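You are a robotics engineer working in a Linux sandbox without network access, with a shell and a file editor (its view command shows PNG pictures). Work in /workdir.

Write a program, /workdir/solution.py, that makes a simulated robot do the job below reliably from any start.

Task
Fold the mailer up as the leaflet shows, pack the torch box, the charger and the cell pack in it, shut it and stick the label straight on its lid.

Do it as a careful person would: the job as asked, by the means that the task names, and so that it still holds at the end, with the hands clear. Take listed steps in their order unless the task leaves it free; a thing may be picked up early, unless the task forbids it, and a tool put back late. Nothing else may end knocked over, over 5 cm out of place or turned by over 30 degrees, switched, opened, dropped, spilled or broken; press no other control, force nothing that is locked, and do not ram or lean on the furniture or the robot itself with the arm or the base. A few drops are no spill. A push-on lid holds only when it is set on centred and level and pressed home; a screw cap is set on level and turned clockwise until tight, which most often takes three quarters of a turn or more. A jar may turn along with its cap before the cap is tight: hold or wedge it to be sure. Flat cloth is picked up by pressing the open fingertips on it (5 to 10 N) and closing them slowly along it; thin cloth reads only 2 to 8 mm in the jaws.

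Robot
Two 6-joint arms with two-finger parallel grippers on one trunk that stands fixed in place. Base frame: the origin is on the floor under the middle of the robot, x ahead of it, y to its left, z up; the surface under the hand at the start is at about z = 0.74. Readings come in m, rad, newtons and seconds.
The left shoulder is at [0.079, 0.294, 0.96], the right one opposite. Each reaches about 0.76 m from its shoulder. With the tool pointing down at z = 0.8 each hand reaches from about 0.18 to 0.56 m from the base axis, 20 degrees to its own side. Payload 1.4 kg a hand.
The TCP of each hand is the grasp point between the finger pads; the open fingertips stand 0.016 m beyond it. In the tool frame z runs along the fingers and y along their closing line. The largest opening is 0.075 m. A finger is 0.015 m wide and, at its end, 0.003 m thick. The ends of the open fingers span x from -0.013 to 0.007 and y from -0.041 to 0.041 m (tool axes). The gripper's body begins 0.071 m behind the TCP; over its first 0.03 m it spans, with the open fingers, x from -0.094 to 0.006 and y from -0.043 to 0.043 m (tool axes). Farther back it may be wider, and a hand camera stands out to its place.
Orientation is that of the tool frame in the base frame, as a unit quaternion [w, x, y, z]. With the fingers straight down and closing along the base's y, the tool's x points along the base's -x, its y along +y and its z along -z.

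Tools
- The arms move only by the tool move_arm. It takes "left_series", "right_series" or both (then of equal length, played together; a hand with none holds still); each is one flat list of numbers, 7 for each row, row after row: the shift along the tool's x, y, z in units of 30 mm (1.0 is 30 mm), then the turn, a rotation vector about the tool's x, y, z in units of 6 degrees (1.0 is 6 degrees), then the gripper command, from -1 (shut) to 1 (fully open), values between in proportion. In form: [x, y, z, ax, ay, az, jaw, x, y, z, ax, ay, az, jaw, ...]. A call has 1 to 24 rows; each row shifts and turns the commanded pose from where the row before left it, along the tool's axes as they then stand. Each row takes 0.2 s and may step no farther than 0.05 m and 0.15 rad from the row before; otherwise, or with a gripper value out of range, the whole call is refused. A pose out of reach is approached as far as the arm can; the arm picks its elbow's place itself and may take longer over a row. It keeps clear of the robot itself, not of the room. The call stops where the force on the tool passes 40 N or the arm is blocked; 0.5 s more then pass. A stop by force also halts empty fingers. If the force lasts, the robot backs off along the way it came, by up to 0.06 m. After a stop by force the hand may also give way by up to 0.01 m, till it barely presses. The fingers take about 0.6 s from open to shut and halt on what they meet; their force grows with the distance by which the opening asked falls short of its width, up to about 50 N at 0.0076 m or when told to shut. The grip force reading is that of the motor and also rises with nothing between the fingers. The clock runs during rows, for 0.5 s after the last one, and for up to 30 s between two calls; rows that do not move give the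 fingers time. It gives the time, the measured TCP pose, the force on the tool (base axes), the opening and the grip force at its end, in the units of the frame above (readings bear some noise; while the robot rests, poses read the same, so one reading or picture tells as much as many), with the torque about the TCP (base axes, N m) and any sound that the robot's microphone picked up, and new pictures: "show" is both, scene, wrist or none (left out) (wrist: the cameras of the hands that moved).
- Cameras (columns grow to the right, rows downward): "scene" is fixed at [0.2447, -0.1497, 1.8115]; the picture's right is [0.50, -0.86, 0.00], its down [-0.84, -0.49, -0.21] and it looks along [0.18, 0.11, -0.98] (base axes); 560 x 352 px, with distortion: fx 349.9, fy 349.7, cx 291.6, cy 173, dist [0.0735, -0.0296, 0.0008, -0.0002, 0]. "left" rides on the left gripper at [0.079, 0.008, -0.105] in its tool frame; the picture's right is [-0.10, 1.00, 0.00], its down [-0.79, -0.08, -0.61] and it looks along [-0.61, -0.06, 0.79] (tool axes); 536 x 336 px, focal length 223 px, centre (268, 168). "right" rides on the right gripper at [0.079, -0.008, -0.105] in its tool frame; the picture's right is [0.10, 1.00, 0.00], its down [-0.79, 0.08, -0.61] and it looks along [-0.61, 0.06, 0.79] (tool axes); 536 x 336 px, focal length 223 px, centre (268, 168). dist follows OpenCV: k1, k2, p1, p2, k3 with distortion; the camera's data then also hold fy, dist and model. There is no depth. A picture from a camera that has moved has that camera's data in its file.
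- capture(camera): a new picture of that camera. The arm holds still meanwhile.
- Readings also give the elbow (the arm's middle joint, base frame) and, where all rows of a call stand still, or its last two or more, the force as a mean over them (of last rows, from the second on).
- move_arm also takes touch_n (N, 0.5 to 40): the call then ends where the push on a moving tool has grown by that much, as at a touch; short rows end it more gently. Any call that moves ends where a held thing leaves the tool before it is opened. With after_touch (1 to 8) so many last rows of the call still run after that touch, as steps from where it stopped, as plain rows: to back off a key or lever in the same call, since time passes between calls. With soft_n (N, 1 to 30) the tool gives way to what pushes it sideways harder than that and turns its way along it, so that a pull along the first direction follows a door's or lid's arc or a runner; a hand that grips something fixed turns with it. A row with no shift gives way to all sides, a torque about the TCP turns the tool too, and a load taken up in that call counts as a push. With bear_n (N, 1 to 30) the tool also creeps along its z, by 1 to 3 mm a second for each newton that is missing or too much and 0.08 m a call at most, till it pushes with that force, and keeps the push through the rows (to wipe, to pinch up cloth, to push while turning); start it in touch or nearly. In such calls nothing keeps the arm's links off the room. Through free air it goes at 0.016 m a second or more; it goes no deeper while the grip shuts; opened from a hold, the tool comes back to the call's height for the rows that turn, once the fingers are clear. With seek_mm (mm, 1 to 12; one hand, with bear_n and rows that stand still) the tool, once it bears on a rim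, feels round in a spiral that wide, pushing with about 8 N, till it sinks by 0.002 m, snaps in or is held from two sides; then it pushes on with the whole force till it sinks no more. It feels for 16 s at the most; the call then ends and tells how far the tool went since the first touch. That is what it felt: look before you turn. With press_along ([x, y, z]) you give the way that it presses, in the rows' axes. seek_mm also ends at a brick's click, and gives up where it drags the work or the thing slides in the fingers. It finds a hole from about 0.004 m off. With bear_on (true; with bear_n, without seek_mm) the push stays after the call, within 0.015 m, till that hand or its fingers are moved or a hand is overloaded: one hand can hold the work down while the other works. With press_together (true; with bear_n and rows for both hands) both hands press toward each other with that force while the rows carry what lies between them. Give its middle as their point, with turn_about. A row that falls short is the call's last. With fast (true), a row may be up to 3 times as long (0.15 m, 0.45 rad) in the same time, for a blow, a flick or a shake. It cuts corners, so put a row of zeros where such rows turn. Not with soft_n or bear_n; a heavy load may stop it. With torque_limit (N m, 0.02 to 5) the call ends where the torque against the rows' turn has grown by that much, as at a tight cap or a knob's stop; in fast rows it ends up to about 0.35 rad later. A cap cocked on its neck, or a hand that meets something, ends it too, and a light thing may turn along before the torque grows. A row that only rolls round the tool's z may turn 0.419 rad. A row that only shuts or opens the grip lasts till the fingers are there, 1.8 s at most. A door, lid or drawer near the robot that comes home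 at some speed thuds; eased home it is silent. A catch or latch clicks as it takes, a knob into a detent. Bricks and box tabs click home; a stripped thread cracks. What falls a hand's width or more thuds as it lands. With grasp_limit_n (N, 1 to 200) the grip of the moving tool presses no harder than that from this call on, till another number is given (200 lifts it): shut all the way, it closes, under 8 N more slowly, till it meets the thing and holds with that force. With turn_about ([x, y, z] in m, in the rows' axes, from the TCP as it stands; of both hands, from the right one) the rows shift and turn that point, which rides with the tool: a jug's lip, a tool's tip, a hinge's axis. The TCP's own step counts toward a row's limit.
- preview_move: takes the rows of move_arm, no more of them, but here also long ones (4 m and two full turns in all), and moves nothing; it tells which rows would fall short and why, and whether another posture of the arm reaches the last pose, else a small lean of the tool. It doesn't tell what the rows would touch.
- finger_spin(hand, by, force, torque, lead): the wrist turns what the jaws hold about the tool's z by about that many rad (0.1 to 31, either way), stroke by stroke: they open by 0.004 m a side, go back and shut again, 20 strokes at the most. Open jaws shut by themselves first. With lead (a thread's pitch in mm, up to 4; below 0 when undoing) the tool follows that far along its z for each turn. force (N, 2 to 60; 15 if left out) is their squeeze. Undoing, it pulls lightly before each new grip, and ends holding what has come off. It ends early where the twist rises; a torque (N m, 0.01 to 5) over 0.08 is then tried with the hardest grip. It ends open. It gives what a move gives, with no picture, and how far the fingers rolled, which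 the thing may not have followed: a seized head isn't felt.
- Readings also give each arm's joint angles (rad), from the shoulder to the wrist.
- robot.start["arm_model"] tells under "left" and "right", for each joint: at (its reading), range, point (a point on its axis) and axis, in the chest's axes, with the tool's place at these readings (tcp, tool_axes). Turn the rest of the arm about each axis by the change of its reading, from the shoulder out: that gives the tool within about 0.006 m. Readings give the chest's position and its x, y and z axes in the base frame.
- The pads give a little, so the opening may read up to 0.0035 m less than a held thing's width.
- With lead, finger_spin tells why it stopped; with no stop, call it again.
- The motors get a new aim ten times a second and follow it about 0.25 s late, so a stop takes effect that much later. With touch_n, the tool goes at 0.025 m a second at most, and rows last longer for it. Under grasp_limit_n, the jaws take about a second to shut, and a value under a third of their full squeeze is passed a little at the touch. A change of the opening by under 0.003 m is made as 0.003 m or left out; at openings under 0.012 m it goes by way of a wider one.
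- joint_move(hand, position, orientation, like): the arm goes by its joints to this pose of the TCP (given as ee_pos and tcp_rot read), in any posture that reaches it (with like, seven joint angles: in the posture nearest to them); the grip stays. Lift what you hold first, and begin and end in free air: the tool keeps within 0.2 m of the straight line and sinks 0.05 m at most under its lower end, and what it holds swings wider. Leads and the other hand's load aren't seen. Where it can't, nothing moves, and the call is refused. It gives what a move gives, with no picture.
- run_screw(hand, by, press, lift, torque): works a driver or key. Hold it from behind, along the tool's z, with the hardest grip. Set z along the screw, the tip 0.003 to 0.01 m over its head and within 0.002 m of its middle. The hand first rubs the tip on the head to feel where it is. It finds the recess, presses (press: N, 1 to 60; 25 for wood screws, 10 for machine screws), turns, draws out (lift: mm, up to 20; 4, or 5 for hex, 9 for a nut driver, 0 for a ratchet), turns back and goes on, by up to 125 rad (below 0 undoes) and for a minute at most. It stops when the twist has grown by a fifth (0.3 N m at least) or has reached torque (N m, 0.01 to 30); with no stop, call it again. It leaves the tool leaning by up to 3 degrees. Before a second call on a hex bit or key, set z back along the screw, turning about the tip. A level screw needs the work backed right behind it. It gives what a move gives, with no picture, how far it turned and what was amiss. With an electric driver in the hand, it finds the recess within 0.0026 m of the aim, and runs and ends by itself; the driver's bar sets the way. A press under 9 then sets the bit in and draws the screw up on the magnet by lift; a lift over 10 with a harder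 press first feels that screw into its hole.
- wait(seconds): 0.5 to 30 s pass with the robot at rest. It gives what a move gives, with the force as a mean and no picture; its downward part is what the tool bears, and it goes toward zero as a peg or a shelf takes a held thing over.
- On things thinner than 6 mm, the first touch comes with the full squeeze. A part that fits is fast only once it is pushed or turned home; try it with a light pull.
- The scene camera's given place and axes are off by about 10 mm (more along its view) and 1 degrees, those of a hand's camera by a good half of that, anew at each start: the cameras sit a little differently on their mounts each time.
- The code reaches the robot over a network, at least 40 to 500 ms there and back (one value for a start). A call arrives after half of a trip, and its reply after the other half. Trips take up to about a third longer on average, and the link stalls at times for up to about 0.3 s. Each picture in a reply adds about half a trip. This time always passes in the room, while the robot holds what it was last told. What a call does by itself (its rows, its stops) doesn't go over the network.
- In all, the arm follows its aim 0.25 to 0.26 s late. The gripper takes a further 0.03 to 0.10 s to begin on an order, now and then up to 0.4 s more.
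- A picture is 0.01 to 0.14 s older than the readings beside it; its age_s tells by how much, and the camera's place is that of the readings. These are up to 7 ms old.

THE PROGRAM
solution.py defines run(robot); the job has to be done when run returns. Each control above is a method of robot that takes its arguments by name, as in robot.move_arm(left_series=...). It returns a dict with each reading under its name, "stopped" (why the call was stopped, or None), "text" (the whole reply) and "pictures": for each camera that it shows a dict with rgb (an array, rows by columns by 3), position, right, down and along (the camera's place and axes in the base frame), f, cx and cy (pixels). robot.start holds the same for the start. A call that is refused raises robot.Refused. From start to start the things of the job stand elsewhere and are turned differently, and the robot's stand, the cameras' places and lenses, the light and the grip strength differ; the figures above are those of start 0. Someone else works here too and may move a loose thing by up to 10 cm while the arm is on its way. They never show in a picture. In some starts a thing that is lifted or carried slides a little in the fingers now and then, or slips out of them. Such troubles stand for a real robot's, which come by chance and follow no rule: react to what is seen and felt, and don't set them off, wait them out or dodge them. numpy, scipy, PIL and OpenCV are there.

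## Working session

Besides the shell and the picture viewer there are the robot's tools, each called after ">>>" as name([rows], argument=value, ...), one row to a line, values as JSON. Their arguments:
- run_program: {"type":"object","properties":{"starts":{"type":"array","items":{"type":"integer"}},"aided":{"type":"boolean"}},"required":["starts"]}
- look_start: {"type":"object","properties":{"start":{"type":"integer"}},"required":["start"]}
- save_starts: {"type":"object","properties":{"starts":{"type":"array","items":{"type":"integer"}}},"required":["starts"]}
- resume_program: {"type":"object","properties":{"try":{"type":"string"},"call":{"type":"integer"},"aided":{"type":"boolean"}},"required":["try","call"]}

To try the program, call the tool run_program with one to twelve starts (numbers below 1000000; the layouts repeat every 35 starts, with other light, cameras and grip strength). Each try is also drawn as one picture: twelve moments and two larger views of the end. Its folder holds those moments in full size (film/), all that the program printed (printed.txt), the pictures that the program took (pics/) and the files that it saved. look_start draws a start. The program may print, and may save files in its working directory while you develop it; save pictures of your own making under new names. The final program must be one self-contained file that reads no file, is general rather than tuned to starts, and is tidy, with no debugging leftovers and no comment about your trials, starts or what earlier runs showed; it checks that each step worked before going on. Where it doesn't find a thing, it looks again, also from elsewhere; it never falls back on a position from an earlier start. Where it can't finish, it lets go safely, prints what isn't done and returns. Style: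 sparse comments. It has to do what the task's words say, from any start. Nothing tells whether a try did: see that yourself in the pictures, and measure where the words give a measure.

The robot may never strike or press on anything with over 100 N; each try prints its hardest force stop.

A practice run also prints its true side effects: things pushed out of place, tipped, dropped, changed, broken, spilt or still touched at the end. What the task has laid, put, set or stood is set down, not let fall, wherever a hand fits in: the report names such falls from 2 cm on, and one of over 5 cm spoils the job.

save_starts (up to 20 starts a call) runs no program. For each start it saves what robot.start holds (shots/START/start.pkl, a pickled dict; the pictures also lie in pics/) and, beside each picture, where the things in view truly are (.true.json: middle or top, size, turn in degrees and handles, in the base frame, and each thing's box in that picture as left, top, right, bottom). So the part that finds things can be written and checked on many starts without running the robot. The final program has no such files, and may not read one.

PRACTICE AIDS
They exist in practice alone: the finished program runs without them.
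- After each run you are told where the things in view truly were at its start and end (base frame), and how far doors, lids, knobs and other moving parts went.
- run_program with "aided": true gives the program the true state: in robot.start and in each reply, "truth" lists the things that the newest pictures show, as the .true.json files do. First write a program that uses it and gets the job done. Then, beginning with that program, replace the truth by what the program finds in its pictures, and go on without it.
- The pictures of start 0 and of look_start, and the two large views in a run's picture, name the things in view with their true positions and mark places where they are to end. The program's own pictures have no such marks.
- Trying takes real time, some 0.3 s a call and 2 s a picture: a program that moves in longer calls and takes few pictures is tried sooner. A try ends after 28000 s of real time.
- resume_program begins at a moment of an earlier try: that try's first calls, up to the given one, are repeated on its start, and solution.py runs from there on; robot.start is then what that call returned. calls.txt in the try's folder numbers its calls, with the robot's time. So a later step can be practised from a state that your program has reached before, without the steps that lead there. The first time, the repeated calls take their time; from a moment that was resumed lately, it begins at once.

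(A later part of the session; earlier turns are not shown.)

View /workdir/v/a.png

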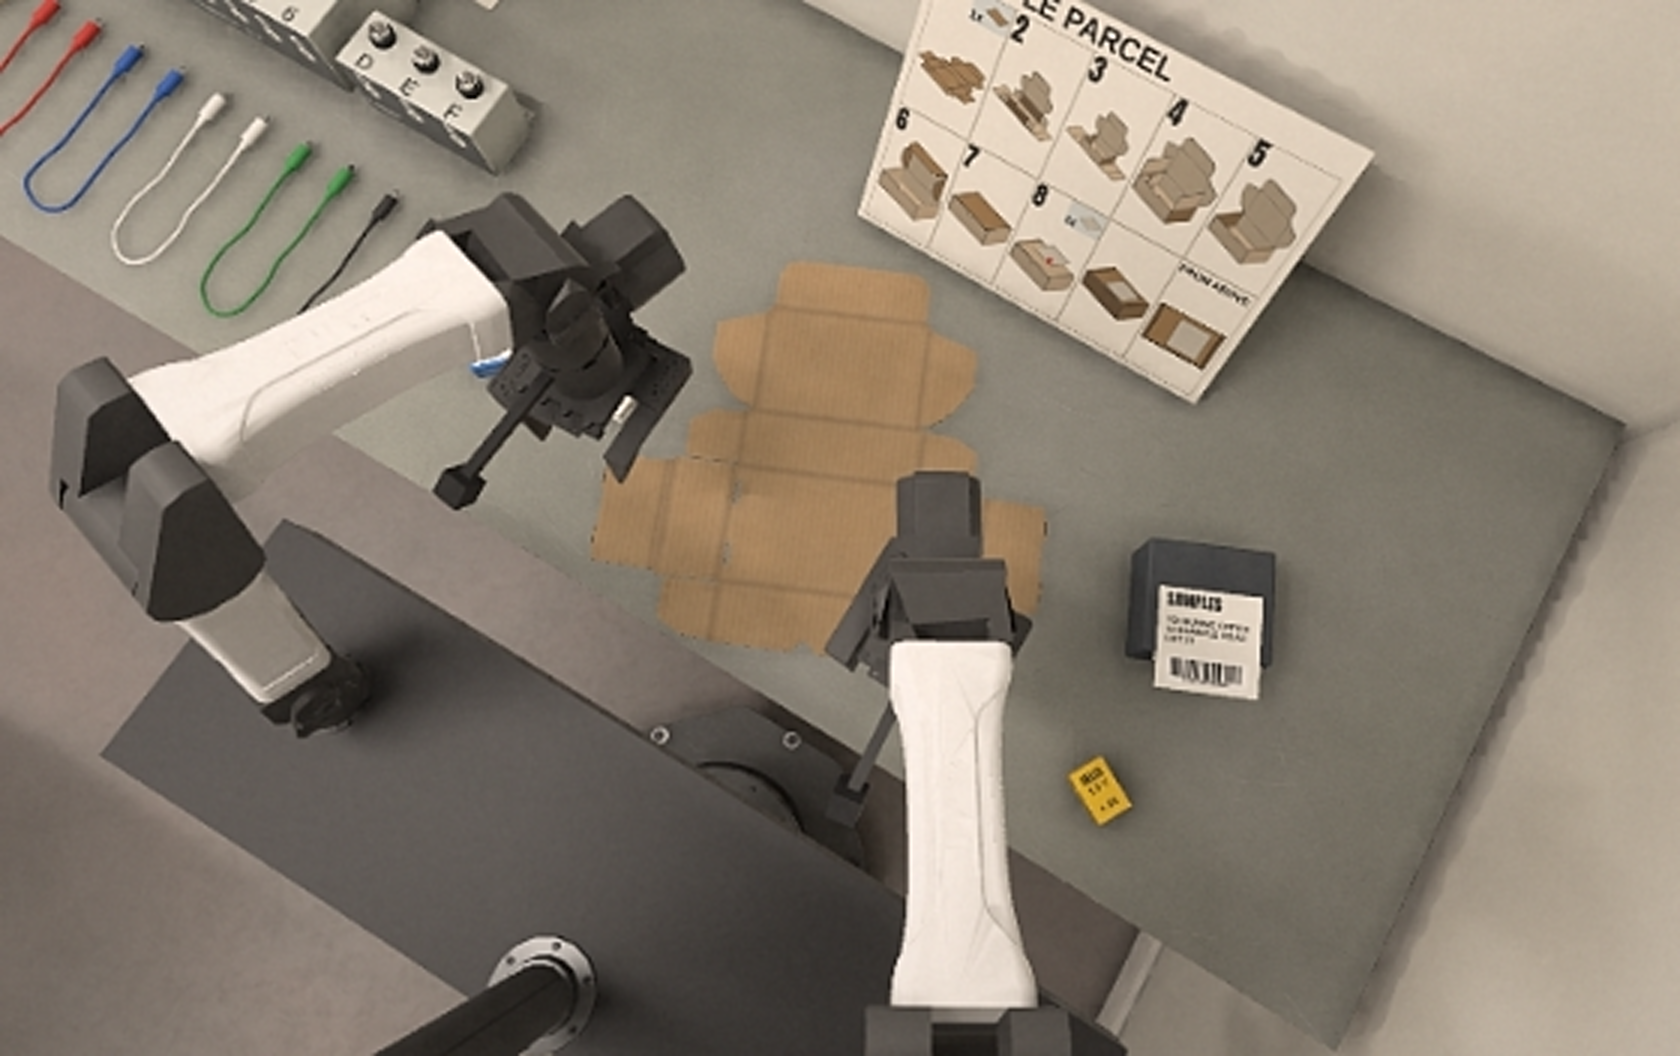

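View /workdir/v/m0.png

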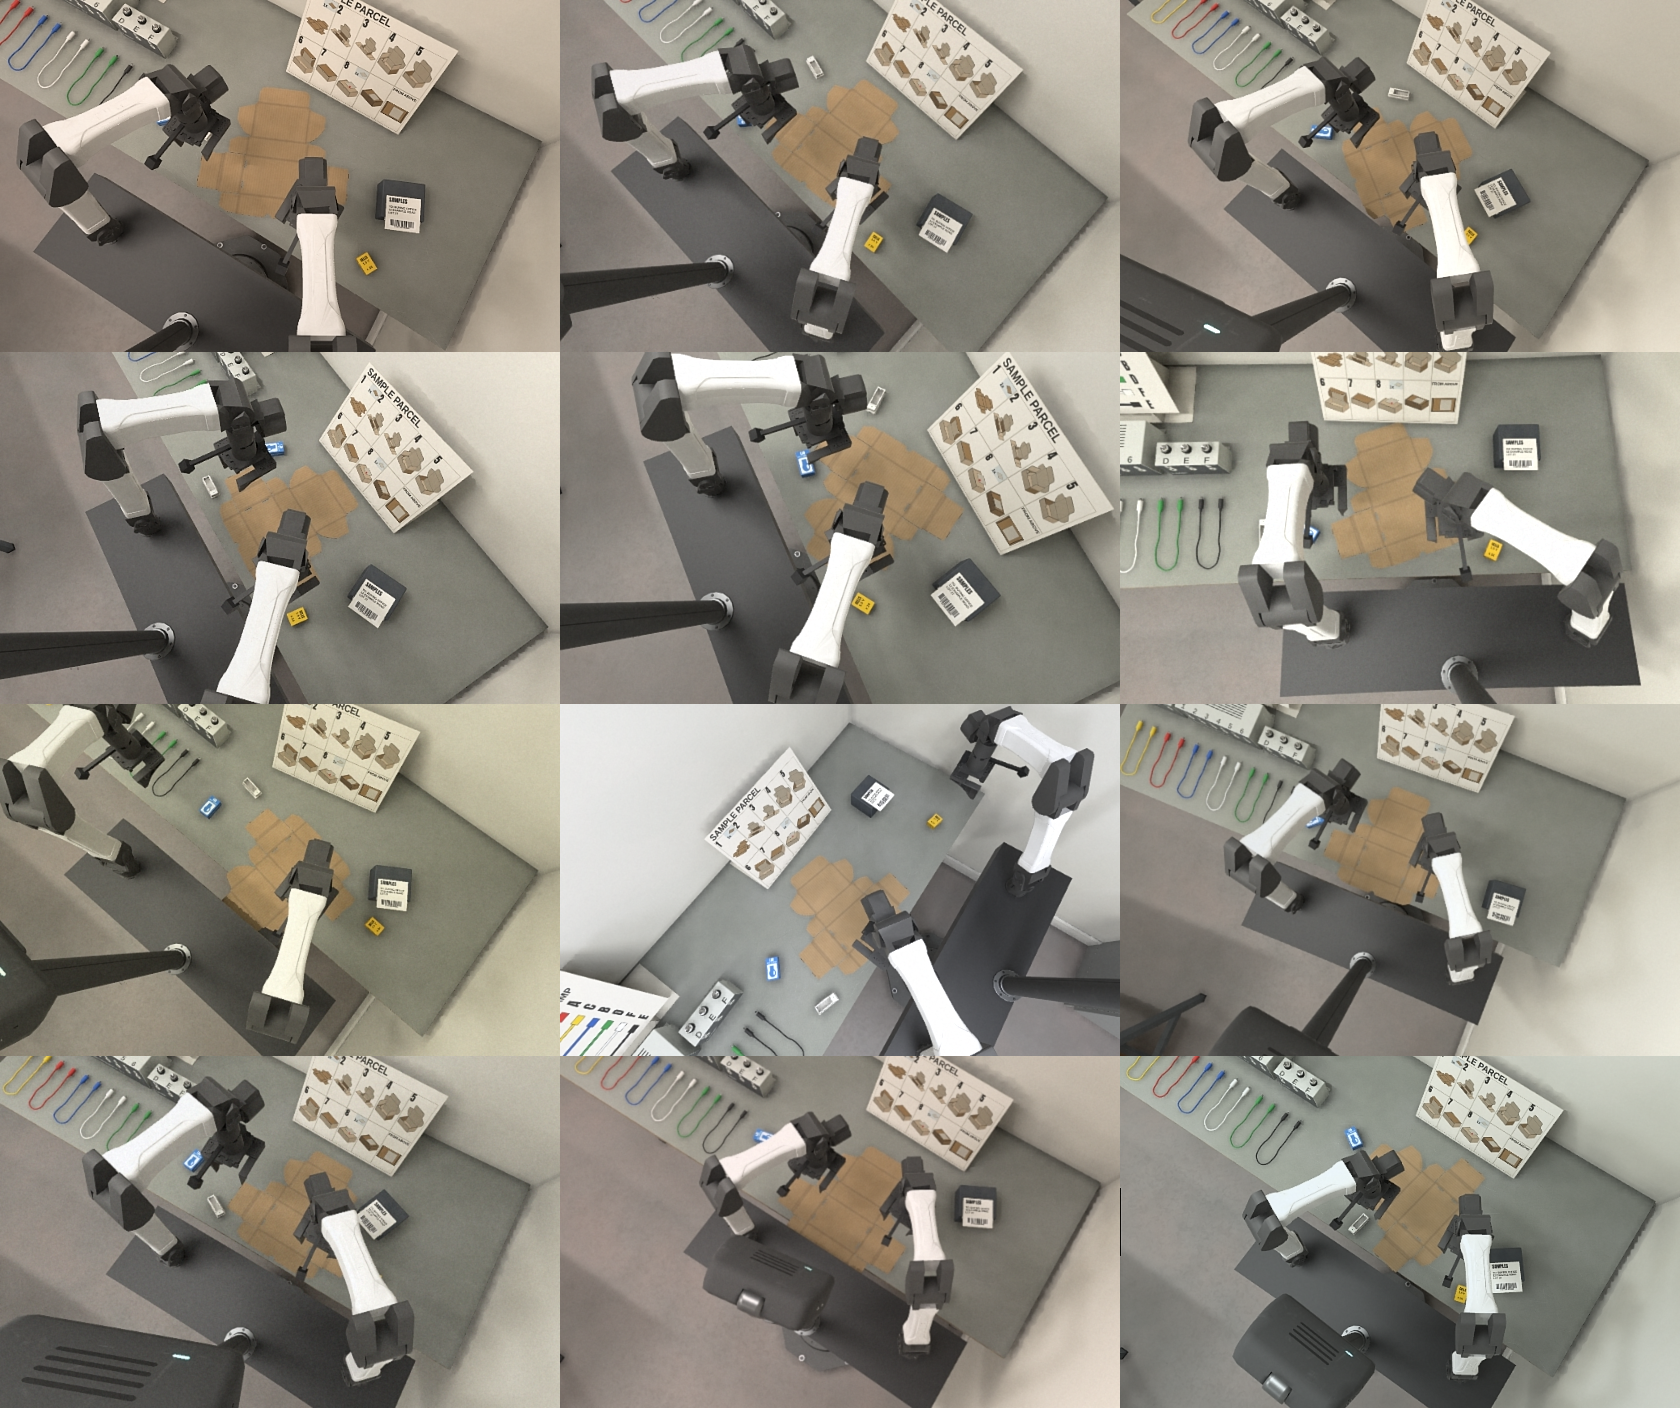

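View /workdir/v/m1.png

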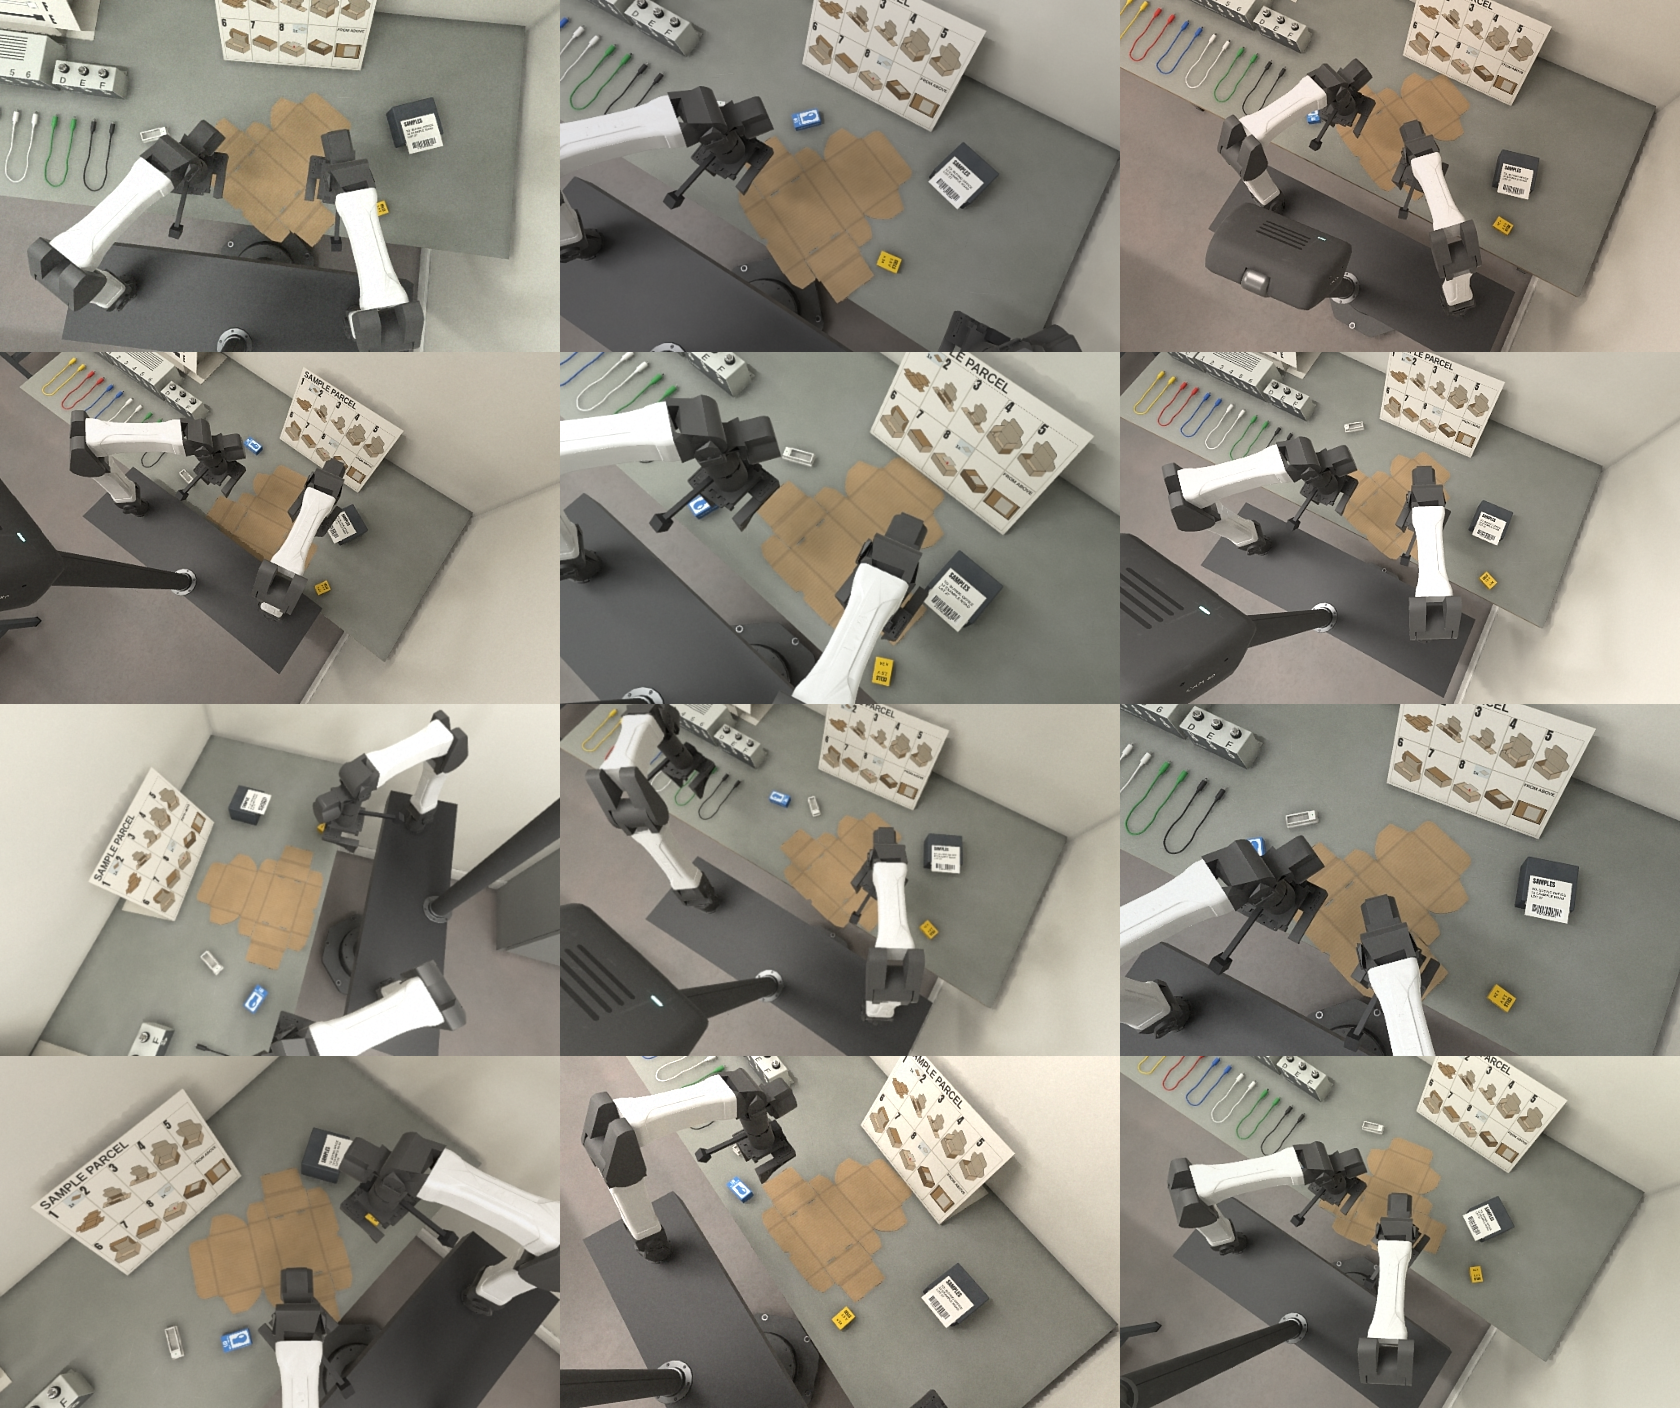

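View /workdir/v/m2.png

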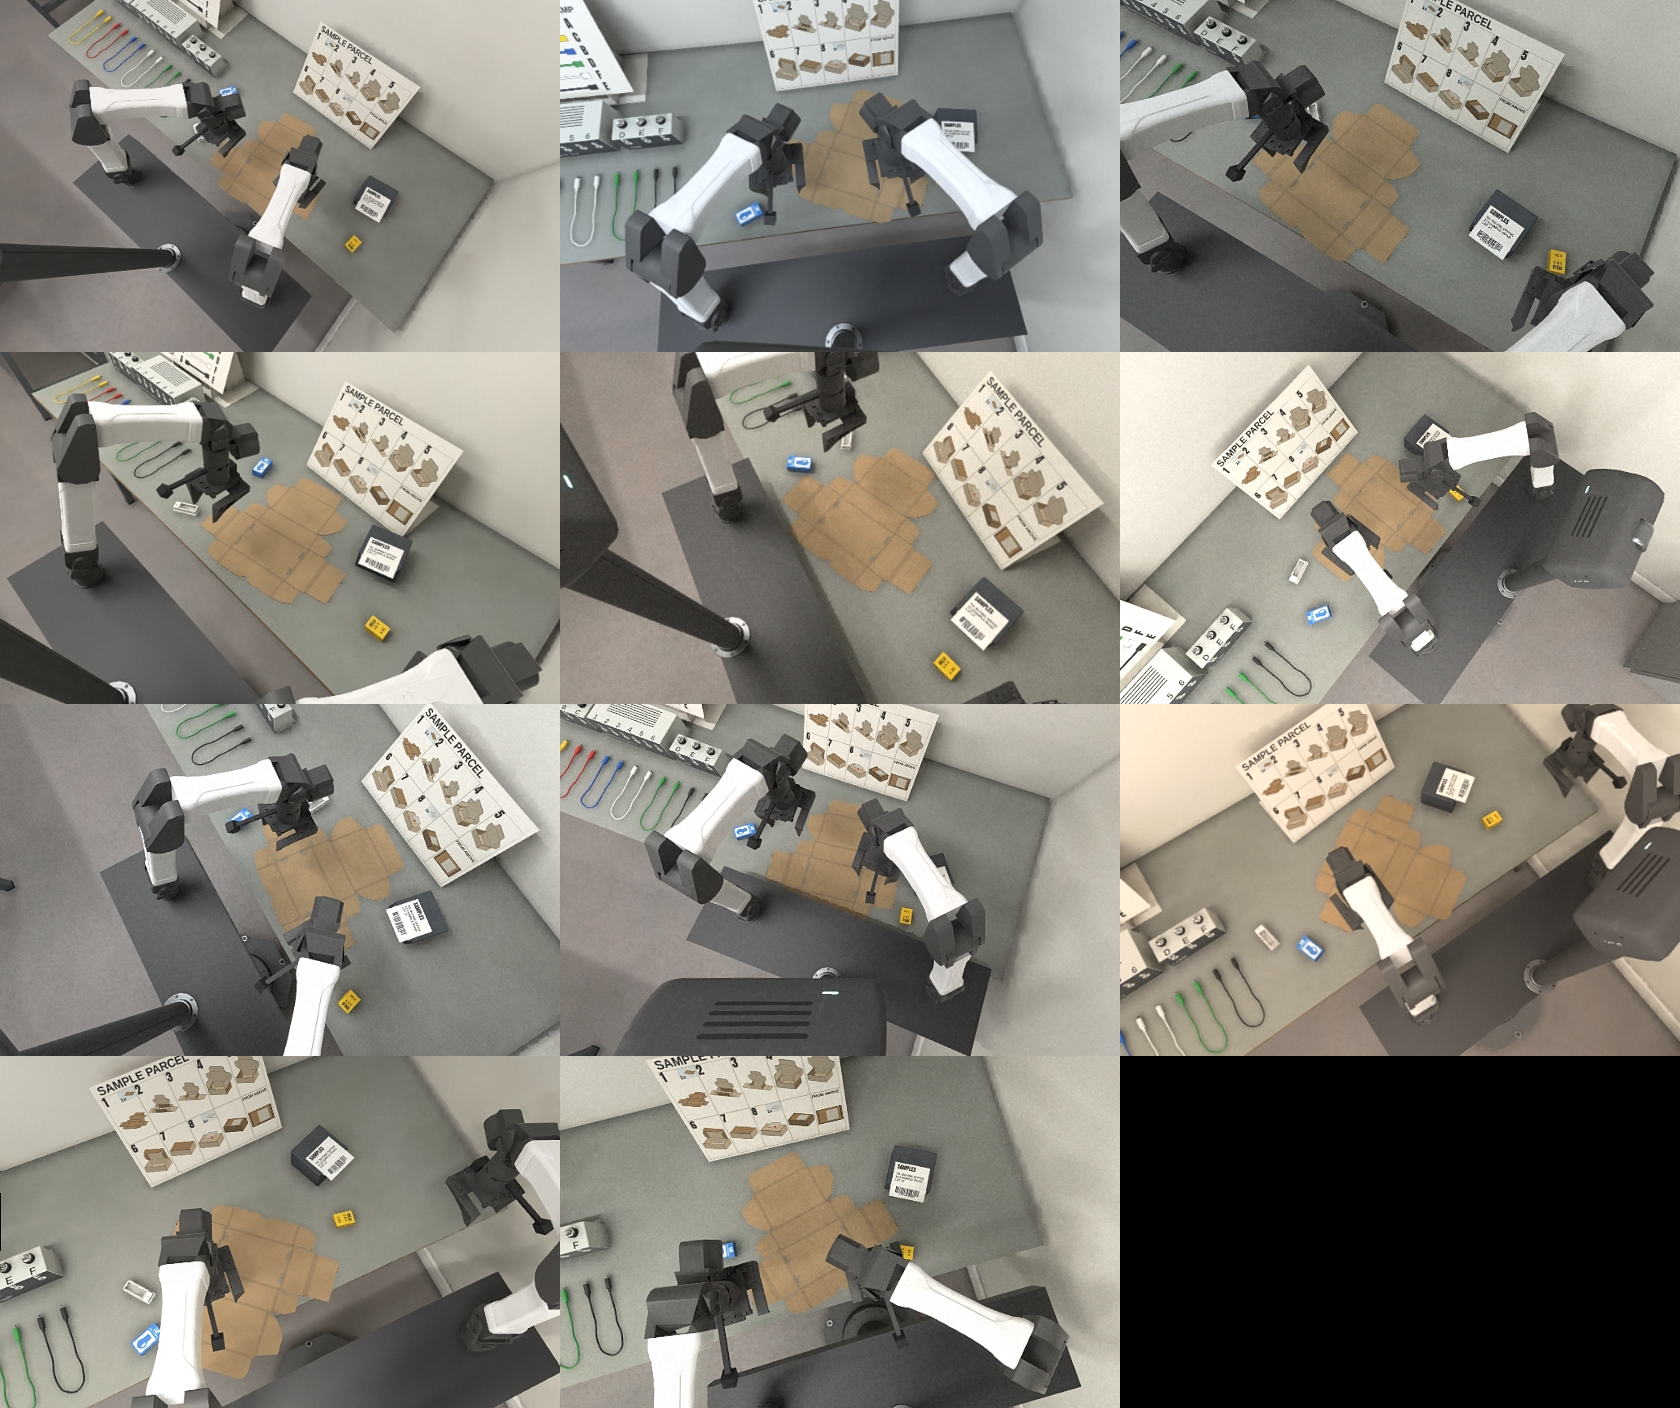

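```bash
cd /workdir; cat > stats.py <<'E'
import json,pickle,numpy as np
for i in range(35):
    T={}
    for c in ('scene','left','right'):
        for t in json.load(open(f'shots/{i}/pics/000_{c}.true.json'))['things']: T[t['name']]=t
    d=pickle.load(open(f'shots/{i}/start.pkl','rb'))
    s=f'{i:2d} '
    for n in ('mailer','torch box','charger','cell pack','label'):
        t=T.get(n)
        s+= f"| {t['centre'][0]:.3f} {t['centre'][1]:6.3f} {t['centre'][2]:.3f} {t['yaw']:5.0f}" if t else '| none'+' '*20
    print(s, T['mailer']['size'],T['mailer inside']['size'])
    if i in (0,1,2,3): print([ (n,T[n]['size']) for n in ('torch box','charger','cell pack','label') if n in T])
allT={}
for i in range(35):
    for c in ('scene','left','right'):
        for t in json.load(open(f'shots/{i}/pics/000_{c}.true.json'))['things']: allT.setdefault(t['name'],[]).append((i,t))
for k,v in allT.items(): print(k,len(v),set(tuple(t.get('size',[])) for _,t in v))
for i in range(35):
    d=pickle.load(open(f'shots/{i}/start.pkl','rb'))
    print(i,d['left_ee_pos'],d['right_ee_pos'],d['pictures']['scene']['position'],d['pictures']['scene']['f'],d['pictures']['left']['f'],d['pictures']['right']['f'],d['chest position'])
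E
python3 stats.py
```

```text
 0 | 0.419  0.027 0.741   -66| 0.417  0.414 0.753  -135| 0.429  0.304 0.751    -2| 0.340 -0.338 0.752   -29| 0.506 -0.351 0.815   -66 [0.196, 0.123, 0.003] [0.152, 0.096]
[('torch box', [0.04, 0.072, 0.026]), ('charger', [0.032, 0.08, 0.022]), ('cell pack', [0.036, 0.052, 0.024]), ('label', [0.095, 0.095, 0.0])]
 1 | 0.411  0.055 0.741   -83| 0.312  0.351 0.753   141| 0.607  0.314 0.751   164| 0.317 -0.252 0.752   -79| 0.479 -0.366 0.815   -77 [0.196, 0.123, 0.003] [0.152, 0.096]
[('torch box', [0.04, 0.072, 0.026]), ('charger', [0.032, 0.08, 0.022]), ('cell pack', [0.036, 0.052, 0.024]), ('label', [0.095, 0.095, 0.0])]
 2 | 0.336  0.163 0.741  -119| 0.293  0.424 0.753    32| 0.584  0.303 0.751  -155| 0.312 -0.197 0.752   -94| 0.456 -0.188 0.815  -117 [0.196, 0.123, 0.003] [0.152, 0.096]
[('torch box', [0.04, 0.072, 0.026]), ('charger', [0.032, 0.08, 0.022]), ('cell pack', [0.036, 0.052, 0.024]), ('label', [0.095, 0.095, 0.0])]
 3 | 0.362  0.150 0.741   -92| 0.518  0.392 0.753  -113| 0.264  0.378 0.751    -3| 0.292 -0.135 0.752   -99| 0.488 -0.214 0.815   -67 [0.196, 0.123, 0.003] [0.152, 0.096]
[('torch box', [0.04, 0.072, 0.026]), ('charger', [0.032, 0.08, 0.022]), ('cell pack', [0.036, 0.052, 0.024]), ('label', [0.095, 0.095, 0.0])]
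 4 | 0.496  0.150 0.741   121| 0.302  0.296 0.753   -10| 0.577  0.391 0.751   -52| 0.285 -0.137 0.752    34| 0.506 -0.225 0.815   -78 [0.196, 0.123, 0.003] [0.152, 0.096]
 5 | 0.380  0.109 0.741   -73| 0.342  0.415 0.753   -30| 0.345  0.532 0.751    94| 0.269 -0.132 0.752  -117| 0.538 -0.218 0.815   -92 [0.196, 0.123, 0.003] [0.152, 0.096]
 6 | 0.436 -0.074 0.741    82| 0.387  0.301 0.753   -88| 0.542  0.238 0.751    -8| 0.426 -0.411 0.752    -3| 0.532 -0.384 0.815   -57 [0.196, 0.123, 0.003] [0.152, 0.096]
 7 | 0.445  0.086 0.741  -103| 0.595  0.380 0.753  -136| 0.378  0.364 0.751   -20| 0.411 -0.438 0.752   168| 0.649 -0.372 0.815   -94 [0.196, 0.123, 0.003] [0.152, 0.096]
 8 | 0.306  0.085 0.741   -89| 0.360  0.394 0.753  -136| 0.475  0.293 0.751  -142| 0.406 -0.118 0.752   115| 0.318 -0.386 0.815   -84 [0.196, 0.123, 0.003] [0.152, 0.096]
 9 | 0.335  0.061 0.741   -92| 0.370  0.479 0.753   -96| 0.268  0.321 0.751   -28| 0.323 -0.251 0.752  -175| 0.483 -0.166 0.815  -111 [0.196, 0.123, 0.003] [0.152, 0.096]
10 | 0.285  0.095 0.741   -91| 0.400  0.493 0.753    12| 0.520  0.380 0.751   -40| 0.265 -0.315 0.752   119| 0.544 -0.272 0.815   -62 [0.196, 0.123, 0.003] [0.152, 0.096]
11 | 0.429  0.041 0.741    -9| 0.506  0.418 0.753   -31| 0.261  0.222 0.751   -99| 0.256 -0.198 0.752   -74| 0.375 -0.282 0.815   -53 [0.196, 0.123, 0.003] [0.152, 0.096]
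12 | 0.386 -0.015 0.741  -125| 0.362  0.207 0.753   105| 0.484  0.337 0.751    22| 0.343 -0.346 0.752  -154| 0.567 -0.434 0.815   -69 [0.196, 0.123, 0.003] [0.152, 0.096]
13 | 0.369 -0.047 0.741  -113| 0.593  0.089 0.753    47| 0.482  0.303 0.751   114| 0.375 -0.295 0.752  -172| 0.622 -0.339 0.815  -105 [0.196, 0.123, 0.003] [0.152, 0.096]
14 | 0.439  0.128 0.741  -116| 0.403  0.392 0.753   126| 0.535  0.434 0.751   -81| 0.340 -0.338 0.752   174| 0.472 -0.310 0.815   -77 [0.196, 0.123, 0.003] [0.152, 0.096]
15 | 0.263 -0.079 0.741   -82| 0.545  0.182 0.753    -3| 0.263  0.305 0.751   -11| 0.227 -0.404 0.752  -120| 0.446 -0.323 0.815  -117 [0.196, 0.123, 0.003] [0.152, 0.096]
16 | 0.432 -0.056 0.741   -93| 0.324  0.273 0.753  -104| 0.564  0.192 0.751  -156| 0.305 -0.296 0.752   119| 0.512 -0.317 0.815   -92 [0.196, 0.123, 0.003] [0.152, 0.096]
17 | 0.375  0.008 0.741  -106| 0.353  0.310 0.753    34| 0.646  0.305 0.751  -141| 0.312 -0.443 0.752   -22| 0.475 -0.364 0.815   -88 [0.196, 0.123, 0.003] [0.152, 0.096]
18 | 0.443  0.072 0.741   -90| 0.426  0.403 0.753   162| 0.600  0.338 0.751  -118| 0.365 -0.263 0.752    63| 0.650 -0.271 0.815   -91 [0.196, 0.123, 0.003] [0.152, 0.096]
19 | 0.356  0.036 0.741  -102| 0.516  0.382 0.753  -170| 0.561  0.253 0.751   -41| 0.366 -0.346 0.752   161| 0.600 -0.276 0.815   -64 [0.196, 0.123, 0.003] [0.152, 0.096]
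20 | 0.411  0.075 0.741  -109| 0.438  0.394 0.753   127| 0.570  0.343 0.751    39| 0.391 -0.290 0.752   170| 0.633 -0.290 0.815   -75 [0.196, 0.123, 0.003] [0.152, 0.096]
21 | 0.473 -0.128 0.741   -32| 0.411  0.169 0.753   -30| 0.525  0.283 0.751  -117| 0.376 -0.330 0.752    97| 0.557 -0.385 0.815   -63 [0.196, 0.123, 0.003] [0.152, 0.096]
22 | 0.443  0.151 0.741   -86| 0.313  0.396 0.753     9| 0.406  0.528 0.751   101| 0.351 -0.099 0.752   -84| 0.591 -0.223 0.815   -88 [0.196, 0.123, 0.003] [0.152, 0.096]
23 | 0.400  0.000 0.741   -78| 0.366  0.321 0.753    62| 0.657  0.221 0.751    20| 0.410 -0.389 0.752   132| 0.560 -0.304 0.815  -121 [0.196, 0.123, 0.003] [0.152, 0.096]
24 | 0.369 -0.032 0.741   -81| 0.560  0.340 0.753  -120| 0.346  0.305 0.751   153| 0.392 -0.453 0.752    84| 0.541 -0.419 0.815   -82 [0.196, 0.123, 0.003] [0.152, 0.096]
25 | 0.407 -0.080 0.741  -115| 0.319  0.243 0.753  -158| 0.519  0.248 0.751   146| 0.353 -0.361 0.752   170| 0.462 -0.406 0.815  -101 [0.196, 0.123, 0.003] [0.152, 0.096]
26 | 0.377  0.129 0.741   -98| 0.485  0.444 0.753    34| 0.560  0.304 0.751   133| 0.507 -0.459 0.752   107| 0.482 -0.297 0.815   -98 [0.196, 0.123, 0.003] [0.152, 0.096]
27 | 0.466  0.104 0.741   -80| 0.672  0.360 0.753   -74| 0.380  0.397 0.751  -151| 0.490 -0.269 0.752     3| 0.632 -0.164 0.815   -73 [0.196, 0.123, 0.003] [0.152, 0.096]
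28 | 0.341  0.147 0.741   -66| 0.294  0.414 0.753    56| 0.465  0.434 0.751   147| 0.371 -0.276 0.752    17| 0.483 -0.224 0.815   -73 [0.196, 0.123, 0.003] [0.152, 0.096]
29 | 0.450  0.014 0.741    -1| 0.375  0.447 0.753   -31| 0.524  0.383 0.751  -166| 0.271 -0.166 0.752   -99| 0.436 -0.250 0.815   -90 [0.196, 0.123, 0.003] [0.152, 0.096]
30 | 0.409  0.148 0.741   -97| 0.331  0.424 0.753   -79| 0.572  0.350 0.751    95| 0.336 -0.206 0.752   104| 0.587 -0.102 0.815  -101 [0.196, 0.123, 0.003] [0.152, 0.096]
31 | 0.265  0.117 0.741   -83| 0.315  0.471 0.753  -140| 0.402  0.433 0.751   151| 0.234 -0.168 0.752   101| 0.363 -0.217 0.815   -53 [0.196, 0.123, 0.003] [0.152, 0.096]
32 | 0.530  0.175 0.741   121| 0.393  0.468 0.753   -72| 0.498  0.554 0.751   100| 0.414 -0.220 0.752    -4| 0.556 -0.176 0.815   -56 [0.196, 0.123, 0.003] [0.152, 0.096]
33 | 0.470  0.081 0.741    48| 0.384  0.396 0.753  -162| 0.507  0.382 0.751   -53| 0.460 -0.192 0.752   169| 0.619 -0.222 0.815   -68 [0.196, 0.123, 0.003] [0.152, 0.096]
34 | 0.403  0.088 0.741   -77| 0.482  0.350 0.753   175| 0.337  0.410 0.751   134| 0.340 -0.140 0.752   -23| 0.517 -0.201 0.815  -118 [0.196, 0.123, 0.003] [0.152, 0.096]
mailer 105 {(0.196, 0.123, 0.003)}
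torch box 105 {(0.04, 0.072, 0.026)}
mailer inside 105 {(0.152, 0.096)}
charger 105 {(0.032, 0.08, 0.022)}
cell pack 105 {(0.036, 0.052, 0.024)}
label 105 {(0.095, 0.095, 0.0)}
mailer left inner wall 78 {()}
mailer left wall top 87 {()}
mailer left outer wall 93 {()}
mailer right front ear 87 {()}
mailer left front ear 81 {()}
mailer left back ear 63 {()}
mailer front wall 84 {()}
mailer right outer wall 87 {()}
mailer right wall top 78 {()}
mailer right inner wall 72 {()}
mailer right back ear 60 {()}
mailer tuck flap 12 {()}
mailer lid 24 {()}
mailer left lid wing 36 {()}
mailer right lid wing 15 {()}
mailer back wall 63 {()}
black lead 9 {()}
black plug 12 {(0.013, 0.013, 0.048)}
label feeder 9 {(0.12, 0.118, 0.075)}
0 [0.3419, 0.1969, 0.9558] [0.3078, -0.1282, 0.9553] [ 0.2447 -0.1497  1.8115] 349.9 223.4 223.4 [0.0001, -0.0002, 0.96]
1 [0.2932, 0.1624, 0.999] [0.3103, -0.1274, 0.9557] [ 0.2479 -0.2212  1.8274] 340.9 223.4 223.4 [0.0, -0.0002, 0.9601]
2 [0.2991, 0.2561, 0.9548] [0.2707, -0.0285, 0.9555] [ 0.1556 -0.1094  1.7747] 303.7 223.4 223.4 [0.0001, 0.0001, 0.9598]
3 [0.3246, 0.2289, 1.0058] [0.2698, -0.048, 0.9797] [ 0.2545 -0.1596  1.7218] 312.4 223.4 223.4 [0.0, -0.0, 0.96]
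4 [0.309, 0.2491, 0.9554] [0.2734, -0.0187, 0.9555] [ 0.2716 -0.1069  1.7559] 363.8 223.4 223.4 [0.0, 0.0001, 0.96]
5 [0.3476, 0.3113, 0.9554] [0.2728, 0.0067, 0.9553] [0.1461 0.1096 1.8099] 360.7 223.4 223.4 [0.0001, -0.0, 0.96]
6 [0.2842, 0.4301, 0.9549] [0.2792, -0.1833, 1.0059] [ 0.1965 -0.2171  1.8265] 312.6 223.4 223.4 [-0.0, 0.0001, 0.96]
7 [0.3047, 0.1371, 1.0093] [0.3411, -0.5119, 0.9542] [0.3555 0.2516 1.8142] 285.1 223.4 223.4 [0.0002, -0.0001, 0.9602]
8 [0.3555, 0.2318, 0.9551] [0.3262, -0.0747, 0.955] [ 0.2498 -0.0525  1.8635] 291.8 223.4 223.4 [-0.0, -0.0, 0.9599]
9 [0.3152, 0.2389, 1.0174] [0.2702, -0.0468, 0.9551] [ 0.11   -0.0757  1.7705] 305.1 223.4 223.4 [0.0001, -0.0002, 0.96]
10 [0.2784, 0.1871, 1.0228] [0.3253, -0.0771, 0.9553] [-0.0194 -0.1429  2.1585] 428.5 223.4 223.4 [0.0001, -0.0001, 0.9601]
11 [0.2822, 0.1781, 0.9972] [0.3151, -0.1104, 0.9554] [ 0.1353 -0.0821  2.1229] 405.3 223.4 223.4 [0.0001, -0.0, 0.96]
12 [0.3174, 0.1097, 0.9559] [0.3436, -0.1914, 0.9551] [ 0.3098 -0.1079  1.8392] 364.5 223.4 223.4 [0.0001, 0.0002, 0.9601]
13 [0.3242, 0.0791, 0.956] [0.2404, -0.4867, 0.996] [ 0.2759 -0.2497  1.7752] 391.1 223.4 223.4 [-0.0001, -0.0001, 0.96]
14 [0.3366, 0.1989, 0.9856] [0.2688, -0.0562, 0.9551] [ 0.0357 -0.1834  2.1346] 442.7 223.4 223.4 [-0.0001, 0.0001, 0.9599]
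15 [0.2633, 0.0792, 0.9819] [0.3189, -0.2327, 1.009] [ 0.1238 -0.2914  1.7967] 265.5 223.4 223.4 [0.0001, -0.0001, 0.9598]
16 [0.3166, 0.1041, 0.9886] [0.338, -0.2098, 0.9548] [ 0.2563 -0.2605  1.7693] 451.0 223.4 223.4 [0.0001, 0.0001, 0.96]
17 [0.2499, 0.1145, 1.0212] [0.293, -0.1591, 0.9967] [ 0.116  -0.226   1.8173] 286.1 223.4 223.4 [0.0002, -0.0, 0.96]
18 [0.2378, 0.4852, 1.0222] [0.2578, -0.0877, 1.0034] [0.3145 0.4374 1.7771] 310.3 223.4 223.4 [-0.0, -0.0, 0.96]
19 [0.3183, 0.5348, 0.9567] [0.3093, -0.1258, 0.9558] [ 0.1242 -0.1773  1.8198] 298.3 223.4 223.4 [-0.0001, 0.0001, 0.9601]
20 [0.2934, 0.1617, 0.9903] [0.2704, -0.0511, 0.9554] [ 0.2699 -0.1227  1.8018] 448.2 223.4 223.4 [-0.0001, -0.0001, 0.96]
21 [0.2697, 0.0428, 0.9561] [0.3169, -0.235, 1.0221] [0.3007 0.0593 1.771 ] 379.7 223.4 223.4 [0.0001, 0.0, 0.9599]
22 [0.3659, 0.3113, 0.9554] [0.3043, -0.3886, 0.9733] [ 0.2867 -0.208   1.7976] 375.6 223.4 223.4 [0.0, 0.0, 0.9601]
23 [0.3211, 0.0921, 0.9556] [0.3009, -0.1361, 0.9559] [ 0.2611 -0.2174  1.8202] 300.5 223.4 223.4 [-0.0002, 0.0001, 0.96]
24 [0.3184, 0.1071, 0.9547] [0.345, -0.1925, 0.955] [ 0.2236 -0.3205  1.7937] 268.7 223.4 223.4 [-0.0001, 0.0, 0.9598]
25 [0.3177, 0.1075, 0.9551] [0.2907, -0.166, 0.987] [ 0.0712 -0.0409  1.7639] 343.2 223.4 223.4 [-0.0, 0.0, 0.96]
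26 [0.349, 0.1807, 0.9555] [0.2767, -0.4375, 0.9986] [ 0.1534 -0.2493  1.7934] 418.2 223.4 223.4 [-0.0, -0.0001, 0.9602]
27 [0.3459, 0.1947, 0.9519] [0.2881, -0.4268, 0.993] [ 0.0953 -0.3464  1.6752] 365.1 223.4 223.4 [-0.0, -0.0001, 0.9602]
28 [0.3243, 0.2884, 1.0257] [0.2965, -0.398, 0.952] [ 0.1335 -0.2442  1.7761] 391.2 223.4 223.4 [-0.0, -0.0001, 0.9601]
29 [0.3252, 0.2238, 1.0048] [0.2673, -0.0596, 0.9553] [0.1279 0.2894 2.1016] 401.8 223.4 223.4 [0.0, 0.0002, 0.9599]
30 [0.3638, 0.2566, 0.9553] [0.2703, -0.044, 0.9548] [ 0.2476 -0.0401  1.7957] 354.4 223.4 223.4 [0.0, -0.0, 0.96]
31 [0.3, 0.2525, 1.0175] [0.2723, -0.0069, 0.9556] [ 0.0782 -0.0176  1.7596] 291.7 223.4 223.4 [-0.0001, -0.0001, 0.9601]
32 [0.3128, 0.2763, 0.9555] [0.2999, -0.3921, 0.9533] [0.0237 0.342  2.1143] 462.7 223.4 223.4 [-0.0002, 0.0, 0.9598]
33 [0.3482, 0.1887, 0.9556] [0.2865, -0.427, 0.9539] [0.1865 0.1028 1.8147] 403.4 223.4 223.4 [-0.0, 0.0001, 0.96]
34 [0.3104, 0.2462, 1.019] [0.2716, -0.0249, 0.9558] [0.3374 0.02   1.7543] 348.7 223.4 223.4 [-0.0001, 0.0001, 0.9599]
```

```bash
cd /workdir; cat > geo.py <<'E'
import json,pickle,numpy as np
acc={}
for i in range(35):
    T={}
    for c in ('scene','left','right'):
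        for t in json.load(open(f'shots/{i}/pics/000_{c}.true.json'))['things']: T[t['name']]=t
    m=T['mailer']; a=np.radians(m['yaw']); R=np.array([[np.cos(a),-np.sin(a),0],[np.sin(a),np.cos(a),0],[0,0,1]]); c=np.array(m['centre'])
    for n,t in T.items():
        if not n.startswith('mailer') : continue
        for k in ('centre','top','pivot'):
            if k in t: acc.setdefault((n,k),[]).append(R.T@(np.array(t[k])-c))
        if 'handles' in t: acc.setdefault((n,'handle'),[]).append(R.T@(np.array(t['handles'][0])-c))
        if 'axis' in t: acc.setdefault((n,'axis'),[]).append(R.T@(np.array(t['axis']))/1000)
        if 'shut_open' in t: acc.setdefault((n,'so'),[]).append(np.array(t['shut_open']+[t['now']])/1000)
    if 'label feeder' in T: print(T['label feeder'],T['label'])
for k in sorted(acc): print(k,np.round(np.mean(acc[k],0)*1000,1),np.round(np.std(acc[k],0)*1000,1),len(acc[k]))
E
python3 geo.py
```

```text
{'name': 'label feeder', 'centre': [0.403, -0.261, 0.777], 'size': [0.12, 0.118, 0.075], 'yaw': -53.0, 'tilt': 0, 'foot_top_z': [0.74, 0.815], 'box': [80, 68, 220, 184]} {'name': 'label', 'centre': [0.375, -0.282, 0.815], 'size': [0.095, 0.095, 0.0], 'yaw': -53.0, 'tilt': 0, 'foot_top_z': [0.814, 0.816], 'box': [63, 60, 179, 161]}
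{'name': 'label feeder', 'centre': [0.517, -0.214, 0.777], 'size': [0.12, 0.118, 0.075], 'yaw': -73.0, 'tilt': 0, 'foot_top_z': [0.74, 0.815], 'box': [322, 173, 412, 229]} {'name': 'label', 'centre': [0.483, -0.224, 0.815], 'size': [0.095, 0.095, 0.0], 'yaw': -73.0, 'tilt': 0, 'foot_top_z': [0.814, 0.816], 'box': [378, 186, 406, 217]}
{'name': 'label feeder', 'centre': [0.391, -0.196, 0.777], 'size': [0.12, 0.118, 0.075], 'yaw': -53.0, 'tilt': 0, 'foot_top_z': [0.74, 0.815], 'box': [53, 93, 189, 200]} {'name': 'label', 'centre': [0.363, -0.217, 0.815], 'size': [0.095, 0.095, 0.0], 'yaw': -53.0, 'tilt': 0, 'foot_top_z': [0.814, 0.816], 'box': [35, 90, 151, 184]}
('mailer', 'centre') [0. 0. 0.] [0. 0. 0.] 35
('mailer back wall', 'axis') [ 1. -0.  0.] [0. 0. 0.] 21
('mailer back wall', 'centre') [ 0.3 93.3  0. ] [0.7 0.4 0. ] 21
('mailer back wall', 'pivot') [ 0.2 61.5  0. ] [0.5 0.4 0. ] 21
('mailer back wall', 'so') [90.  0.  0.] [0. 0. 0.] 21
('mailer front wall', 'axis') [-1.  0.  0.] [0. 0. 0.] 28
('mailer front wall', 'centre') [  0.  -92.8   0. ] [0.6 0.4 0. ] 28
('mailer front wall', 'pivot') [  0.  -61.4   0. ] [0.4 0.4 0. ] 28
('mailer front wall', 'so') [90.  0.  0.] [0. 0. 0.] 28
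('mailer inside', 'top') [0.1 4.  2. ] [0.4 0.3 0. ] 35
('mailer left back ear', 'axis') [-0.  1.  0.] [0. 0. 0.] 21
('mailer left back ear', 'centre') [-122.4   91.7    0. ] [0.7 0.8 0. ] 21
('mailer left back ear', 'handle') [-144.4   87.7    0. ] [0.7 0.9 0. ] 21
('mailer left back ear', 'pivot') [-94.9  93.8   0. ] [0.8 0.6 0. ] 21
('mailer left back ear', 'so') [90.  0.  0.] [0. 0. 0.] 21
('mailer left front ear', 'axis') [0. 1. 0.] [0. 0. 0.] 27
('mailer left front ear', 'centre') [-122.3  -91.4    0. ] [0.5 0.8 0. ] 27
('mailer left front ear', 'handle') [-144.4  -87.4    0. ] [0.5 1.  0. ] 27
('mailer left front ear', 'pivot') [-94.9 -93.7   0. ] [0.5 0.6 0. ] 27
('mailer left front ear', 'so') [90.  0.  0.] [0. 0. 0.] 27
('mailer left inner wall', 'axis') [0. 1. 0.] [0. 0. 0.] 26
('mailer left inner wall', 'centre') [-1.991e+02  1.000e-01  0.000e+00] [0.3 1.2 0. ] 26
('mailer left inner wall', 'handle') [-2.223e+02  1.000e-01  0.000e+00] [0.4 1.3 0. ] 26
('mailer left inner wall', 'pivot') [-1.68e+02  1.00e-01  0.00e+00] [0.3 1.1 0. ] 26
('mailer left inner wall', 'so') [90.  0.  0.] [0. 0. 0.] 26
('mailer left lid wing', 'axis') [0. 1. 0.] [0. 0. 0.] 12
('mailer left lid wing', 'centre') [-110.4  185.2    0. ] [1.3 0.8 0. ] 12
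('mailer left lid wing', 'handle') [-133.2  198.3    0. ] [1.3 0.9 0. ] 12
('mailer left lid wing', 'pivot') [-87.1 182.9   0. ] [1.  0.6 0. ] 12
('mailer left lid wing', 'so') [90.  0.  0.] [0. 0. 0.] 12
('mailer left outer wall', 'axis') [0. 1. 0.] [0. 0. 0.] 31
('mailer left outer wall', 'centre') [-130.   -0.    0.] [0.3 0.9 0. ] 31
('mailer left outer wall', 'pivot') [-98.3   0.    0. ] [0.3 0.7 0. ] 31
('mailer left outer wall', 'so') [90.  0.  0.] [0. 0. 0.] 31
('mailer left wall top', 'axis') [0. 1. 0.] [0. 0. 0.] 29
('mailer left wall top', 'centre') [-164.8    0.2    0. ] [0.5 1.  0. ] 29
('mailer left wall top', 'pivot') [-1.613e+02  1.000e-01  0.000e+00] [0.4 1.  0. ] 29
('mailer left wall top', 'so') [90.  0.  0.] [0. 0. 0.] 29
('mailer lid', 'axis') [ 1. -0.  0.] [0. 0. 0.] 8
('mailer lid', 'centre') [ -0.  184.3   0. ] [1.2 0.3 0. ] 8
('mailer lid', 'pivot') [-1.000e-01  1.242e+02  0.000e+00] [0.8 0.2 0. ] 8
('mailer lid', 'so') [90.  0.  0.] [0. 0. 0.] 8
('mailer right back ear', 'axis') [-0. -1.  0.] [0. 0. 0.] 20
('mailer right back ear', 'centre') [122.5  91.6   0. ] [0.6 0.8 0. ] 20
('mailer right back ear', 'handle') [144.5  87.6   0. ] [0.7 1.  0. ] 20
('mailer right back ear', 'pivot') [95.1 93.7  0. ] [0.7 0.6 0. ] 20
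('mailer right back ear', 'so') [90.  0.  0.] [0. 0. 0.] 20
('mailer right front ear', 'axis') [-0. -1.  0.] [0. 0. 0.] 29
('mailer right front ear', 'centre') [122.3 -91.9   0. ] [0.5 0.8 0. ] 29
('mailer right front ear', 'handle') [144.4 -88.    0. ] [0.5 0.9 0. ] 29
('mailer right front ear', 'pivot') [ 94.8 -93.8   0. ] [0.6 0.7 0. ] 29
('mailer right front ear', 'so') [90.  0.  0.] [0. 0. 0.] 29
('mailer right inner wall', 'axis') [-0. -1.  0.] [0. 0. 0.] 24
('mailer right inner wall', 'centre') [199.3  -0.3   0. ] [0.4 1.2 0. ] 24
('mailer right inner wall', 'handle') [ 2.225e+02 -2.000e-01  0.000e+00] [0.4 1.2 0. ] 24
('mailer right inner wall', 'pivot') [168.2  -0.2   0. ] [0.3 1.  0. ] 24
('mailer right inner wall', 'so') [90.  0.  0.] [0. 0. 0.] 24
('mailer right lid wing', 'axis') [-0. -1.  0.] [0. 0. 0.] 5
('mailer right lid wing', 'centre') [110.7 185.5   0. ] [1.1 0.5 0. ] 5
('mailer right lid wing', 'handle') [133.4 197.9   0. ] [1.  0.5 0. ] 5
('mailer right lid wing', 'pivot') [ 86.9 182.7   0. ] [1.1 0.3 0. ] 5
('mailer right lid wing', 'so') [90.  0.  0.] [0. 0. 0.] 5
('mailer right outer wall', 'axis') [-0. -1.  0.] [0. 0. 0.] 29
('mailer right outer wall', 'centre') [ 1.301e+02 -1.000e-01  0.000e+00] [0.3 0.8 0. ] 29
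('mailer right outer wall', 'pivot') [98.5 -0.1  0. ] [0.4 0.7 0. ] 29
('mailer right outer wall', 'so') [90.  0.  0.] [0. 0. 0.] 29
('mailer right wall top', 'axis') [-0. -1.  0.] [0. 0. 0.] 26
('mailer right wall top', 'centre') [165.   -0.2   0. ] [0.4 1.1 0. ] 26
('mailer right wall top', 'pivot') [161.5  -0.2   0. ] [0.4 1.1 0. ] 26
('mailer right wall top', 'so') [90.  0.  0.] [0. 0. 0.] 26
('mailer tuck flap', 'axis') [ 1. -0.  0.] [0. 0. 0.] 4
('mailer tuck flap', 'centre') [  0.7 272.    0. ] [1.5 0.5 0. ] 4
('mailer tuck flap', 'handle') [  1. 292.   0.] [1.3 0.2 0. ] 4
('mailer tuck flap', 'pivot') [  0.7 244.    0. ] [0.8 0.3 0. ] 4
('mailer tuck flap', 'so') [90.  0.  0.] [0. 0. 0.] 4
```

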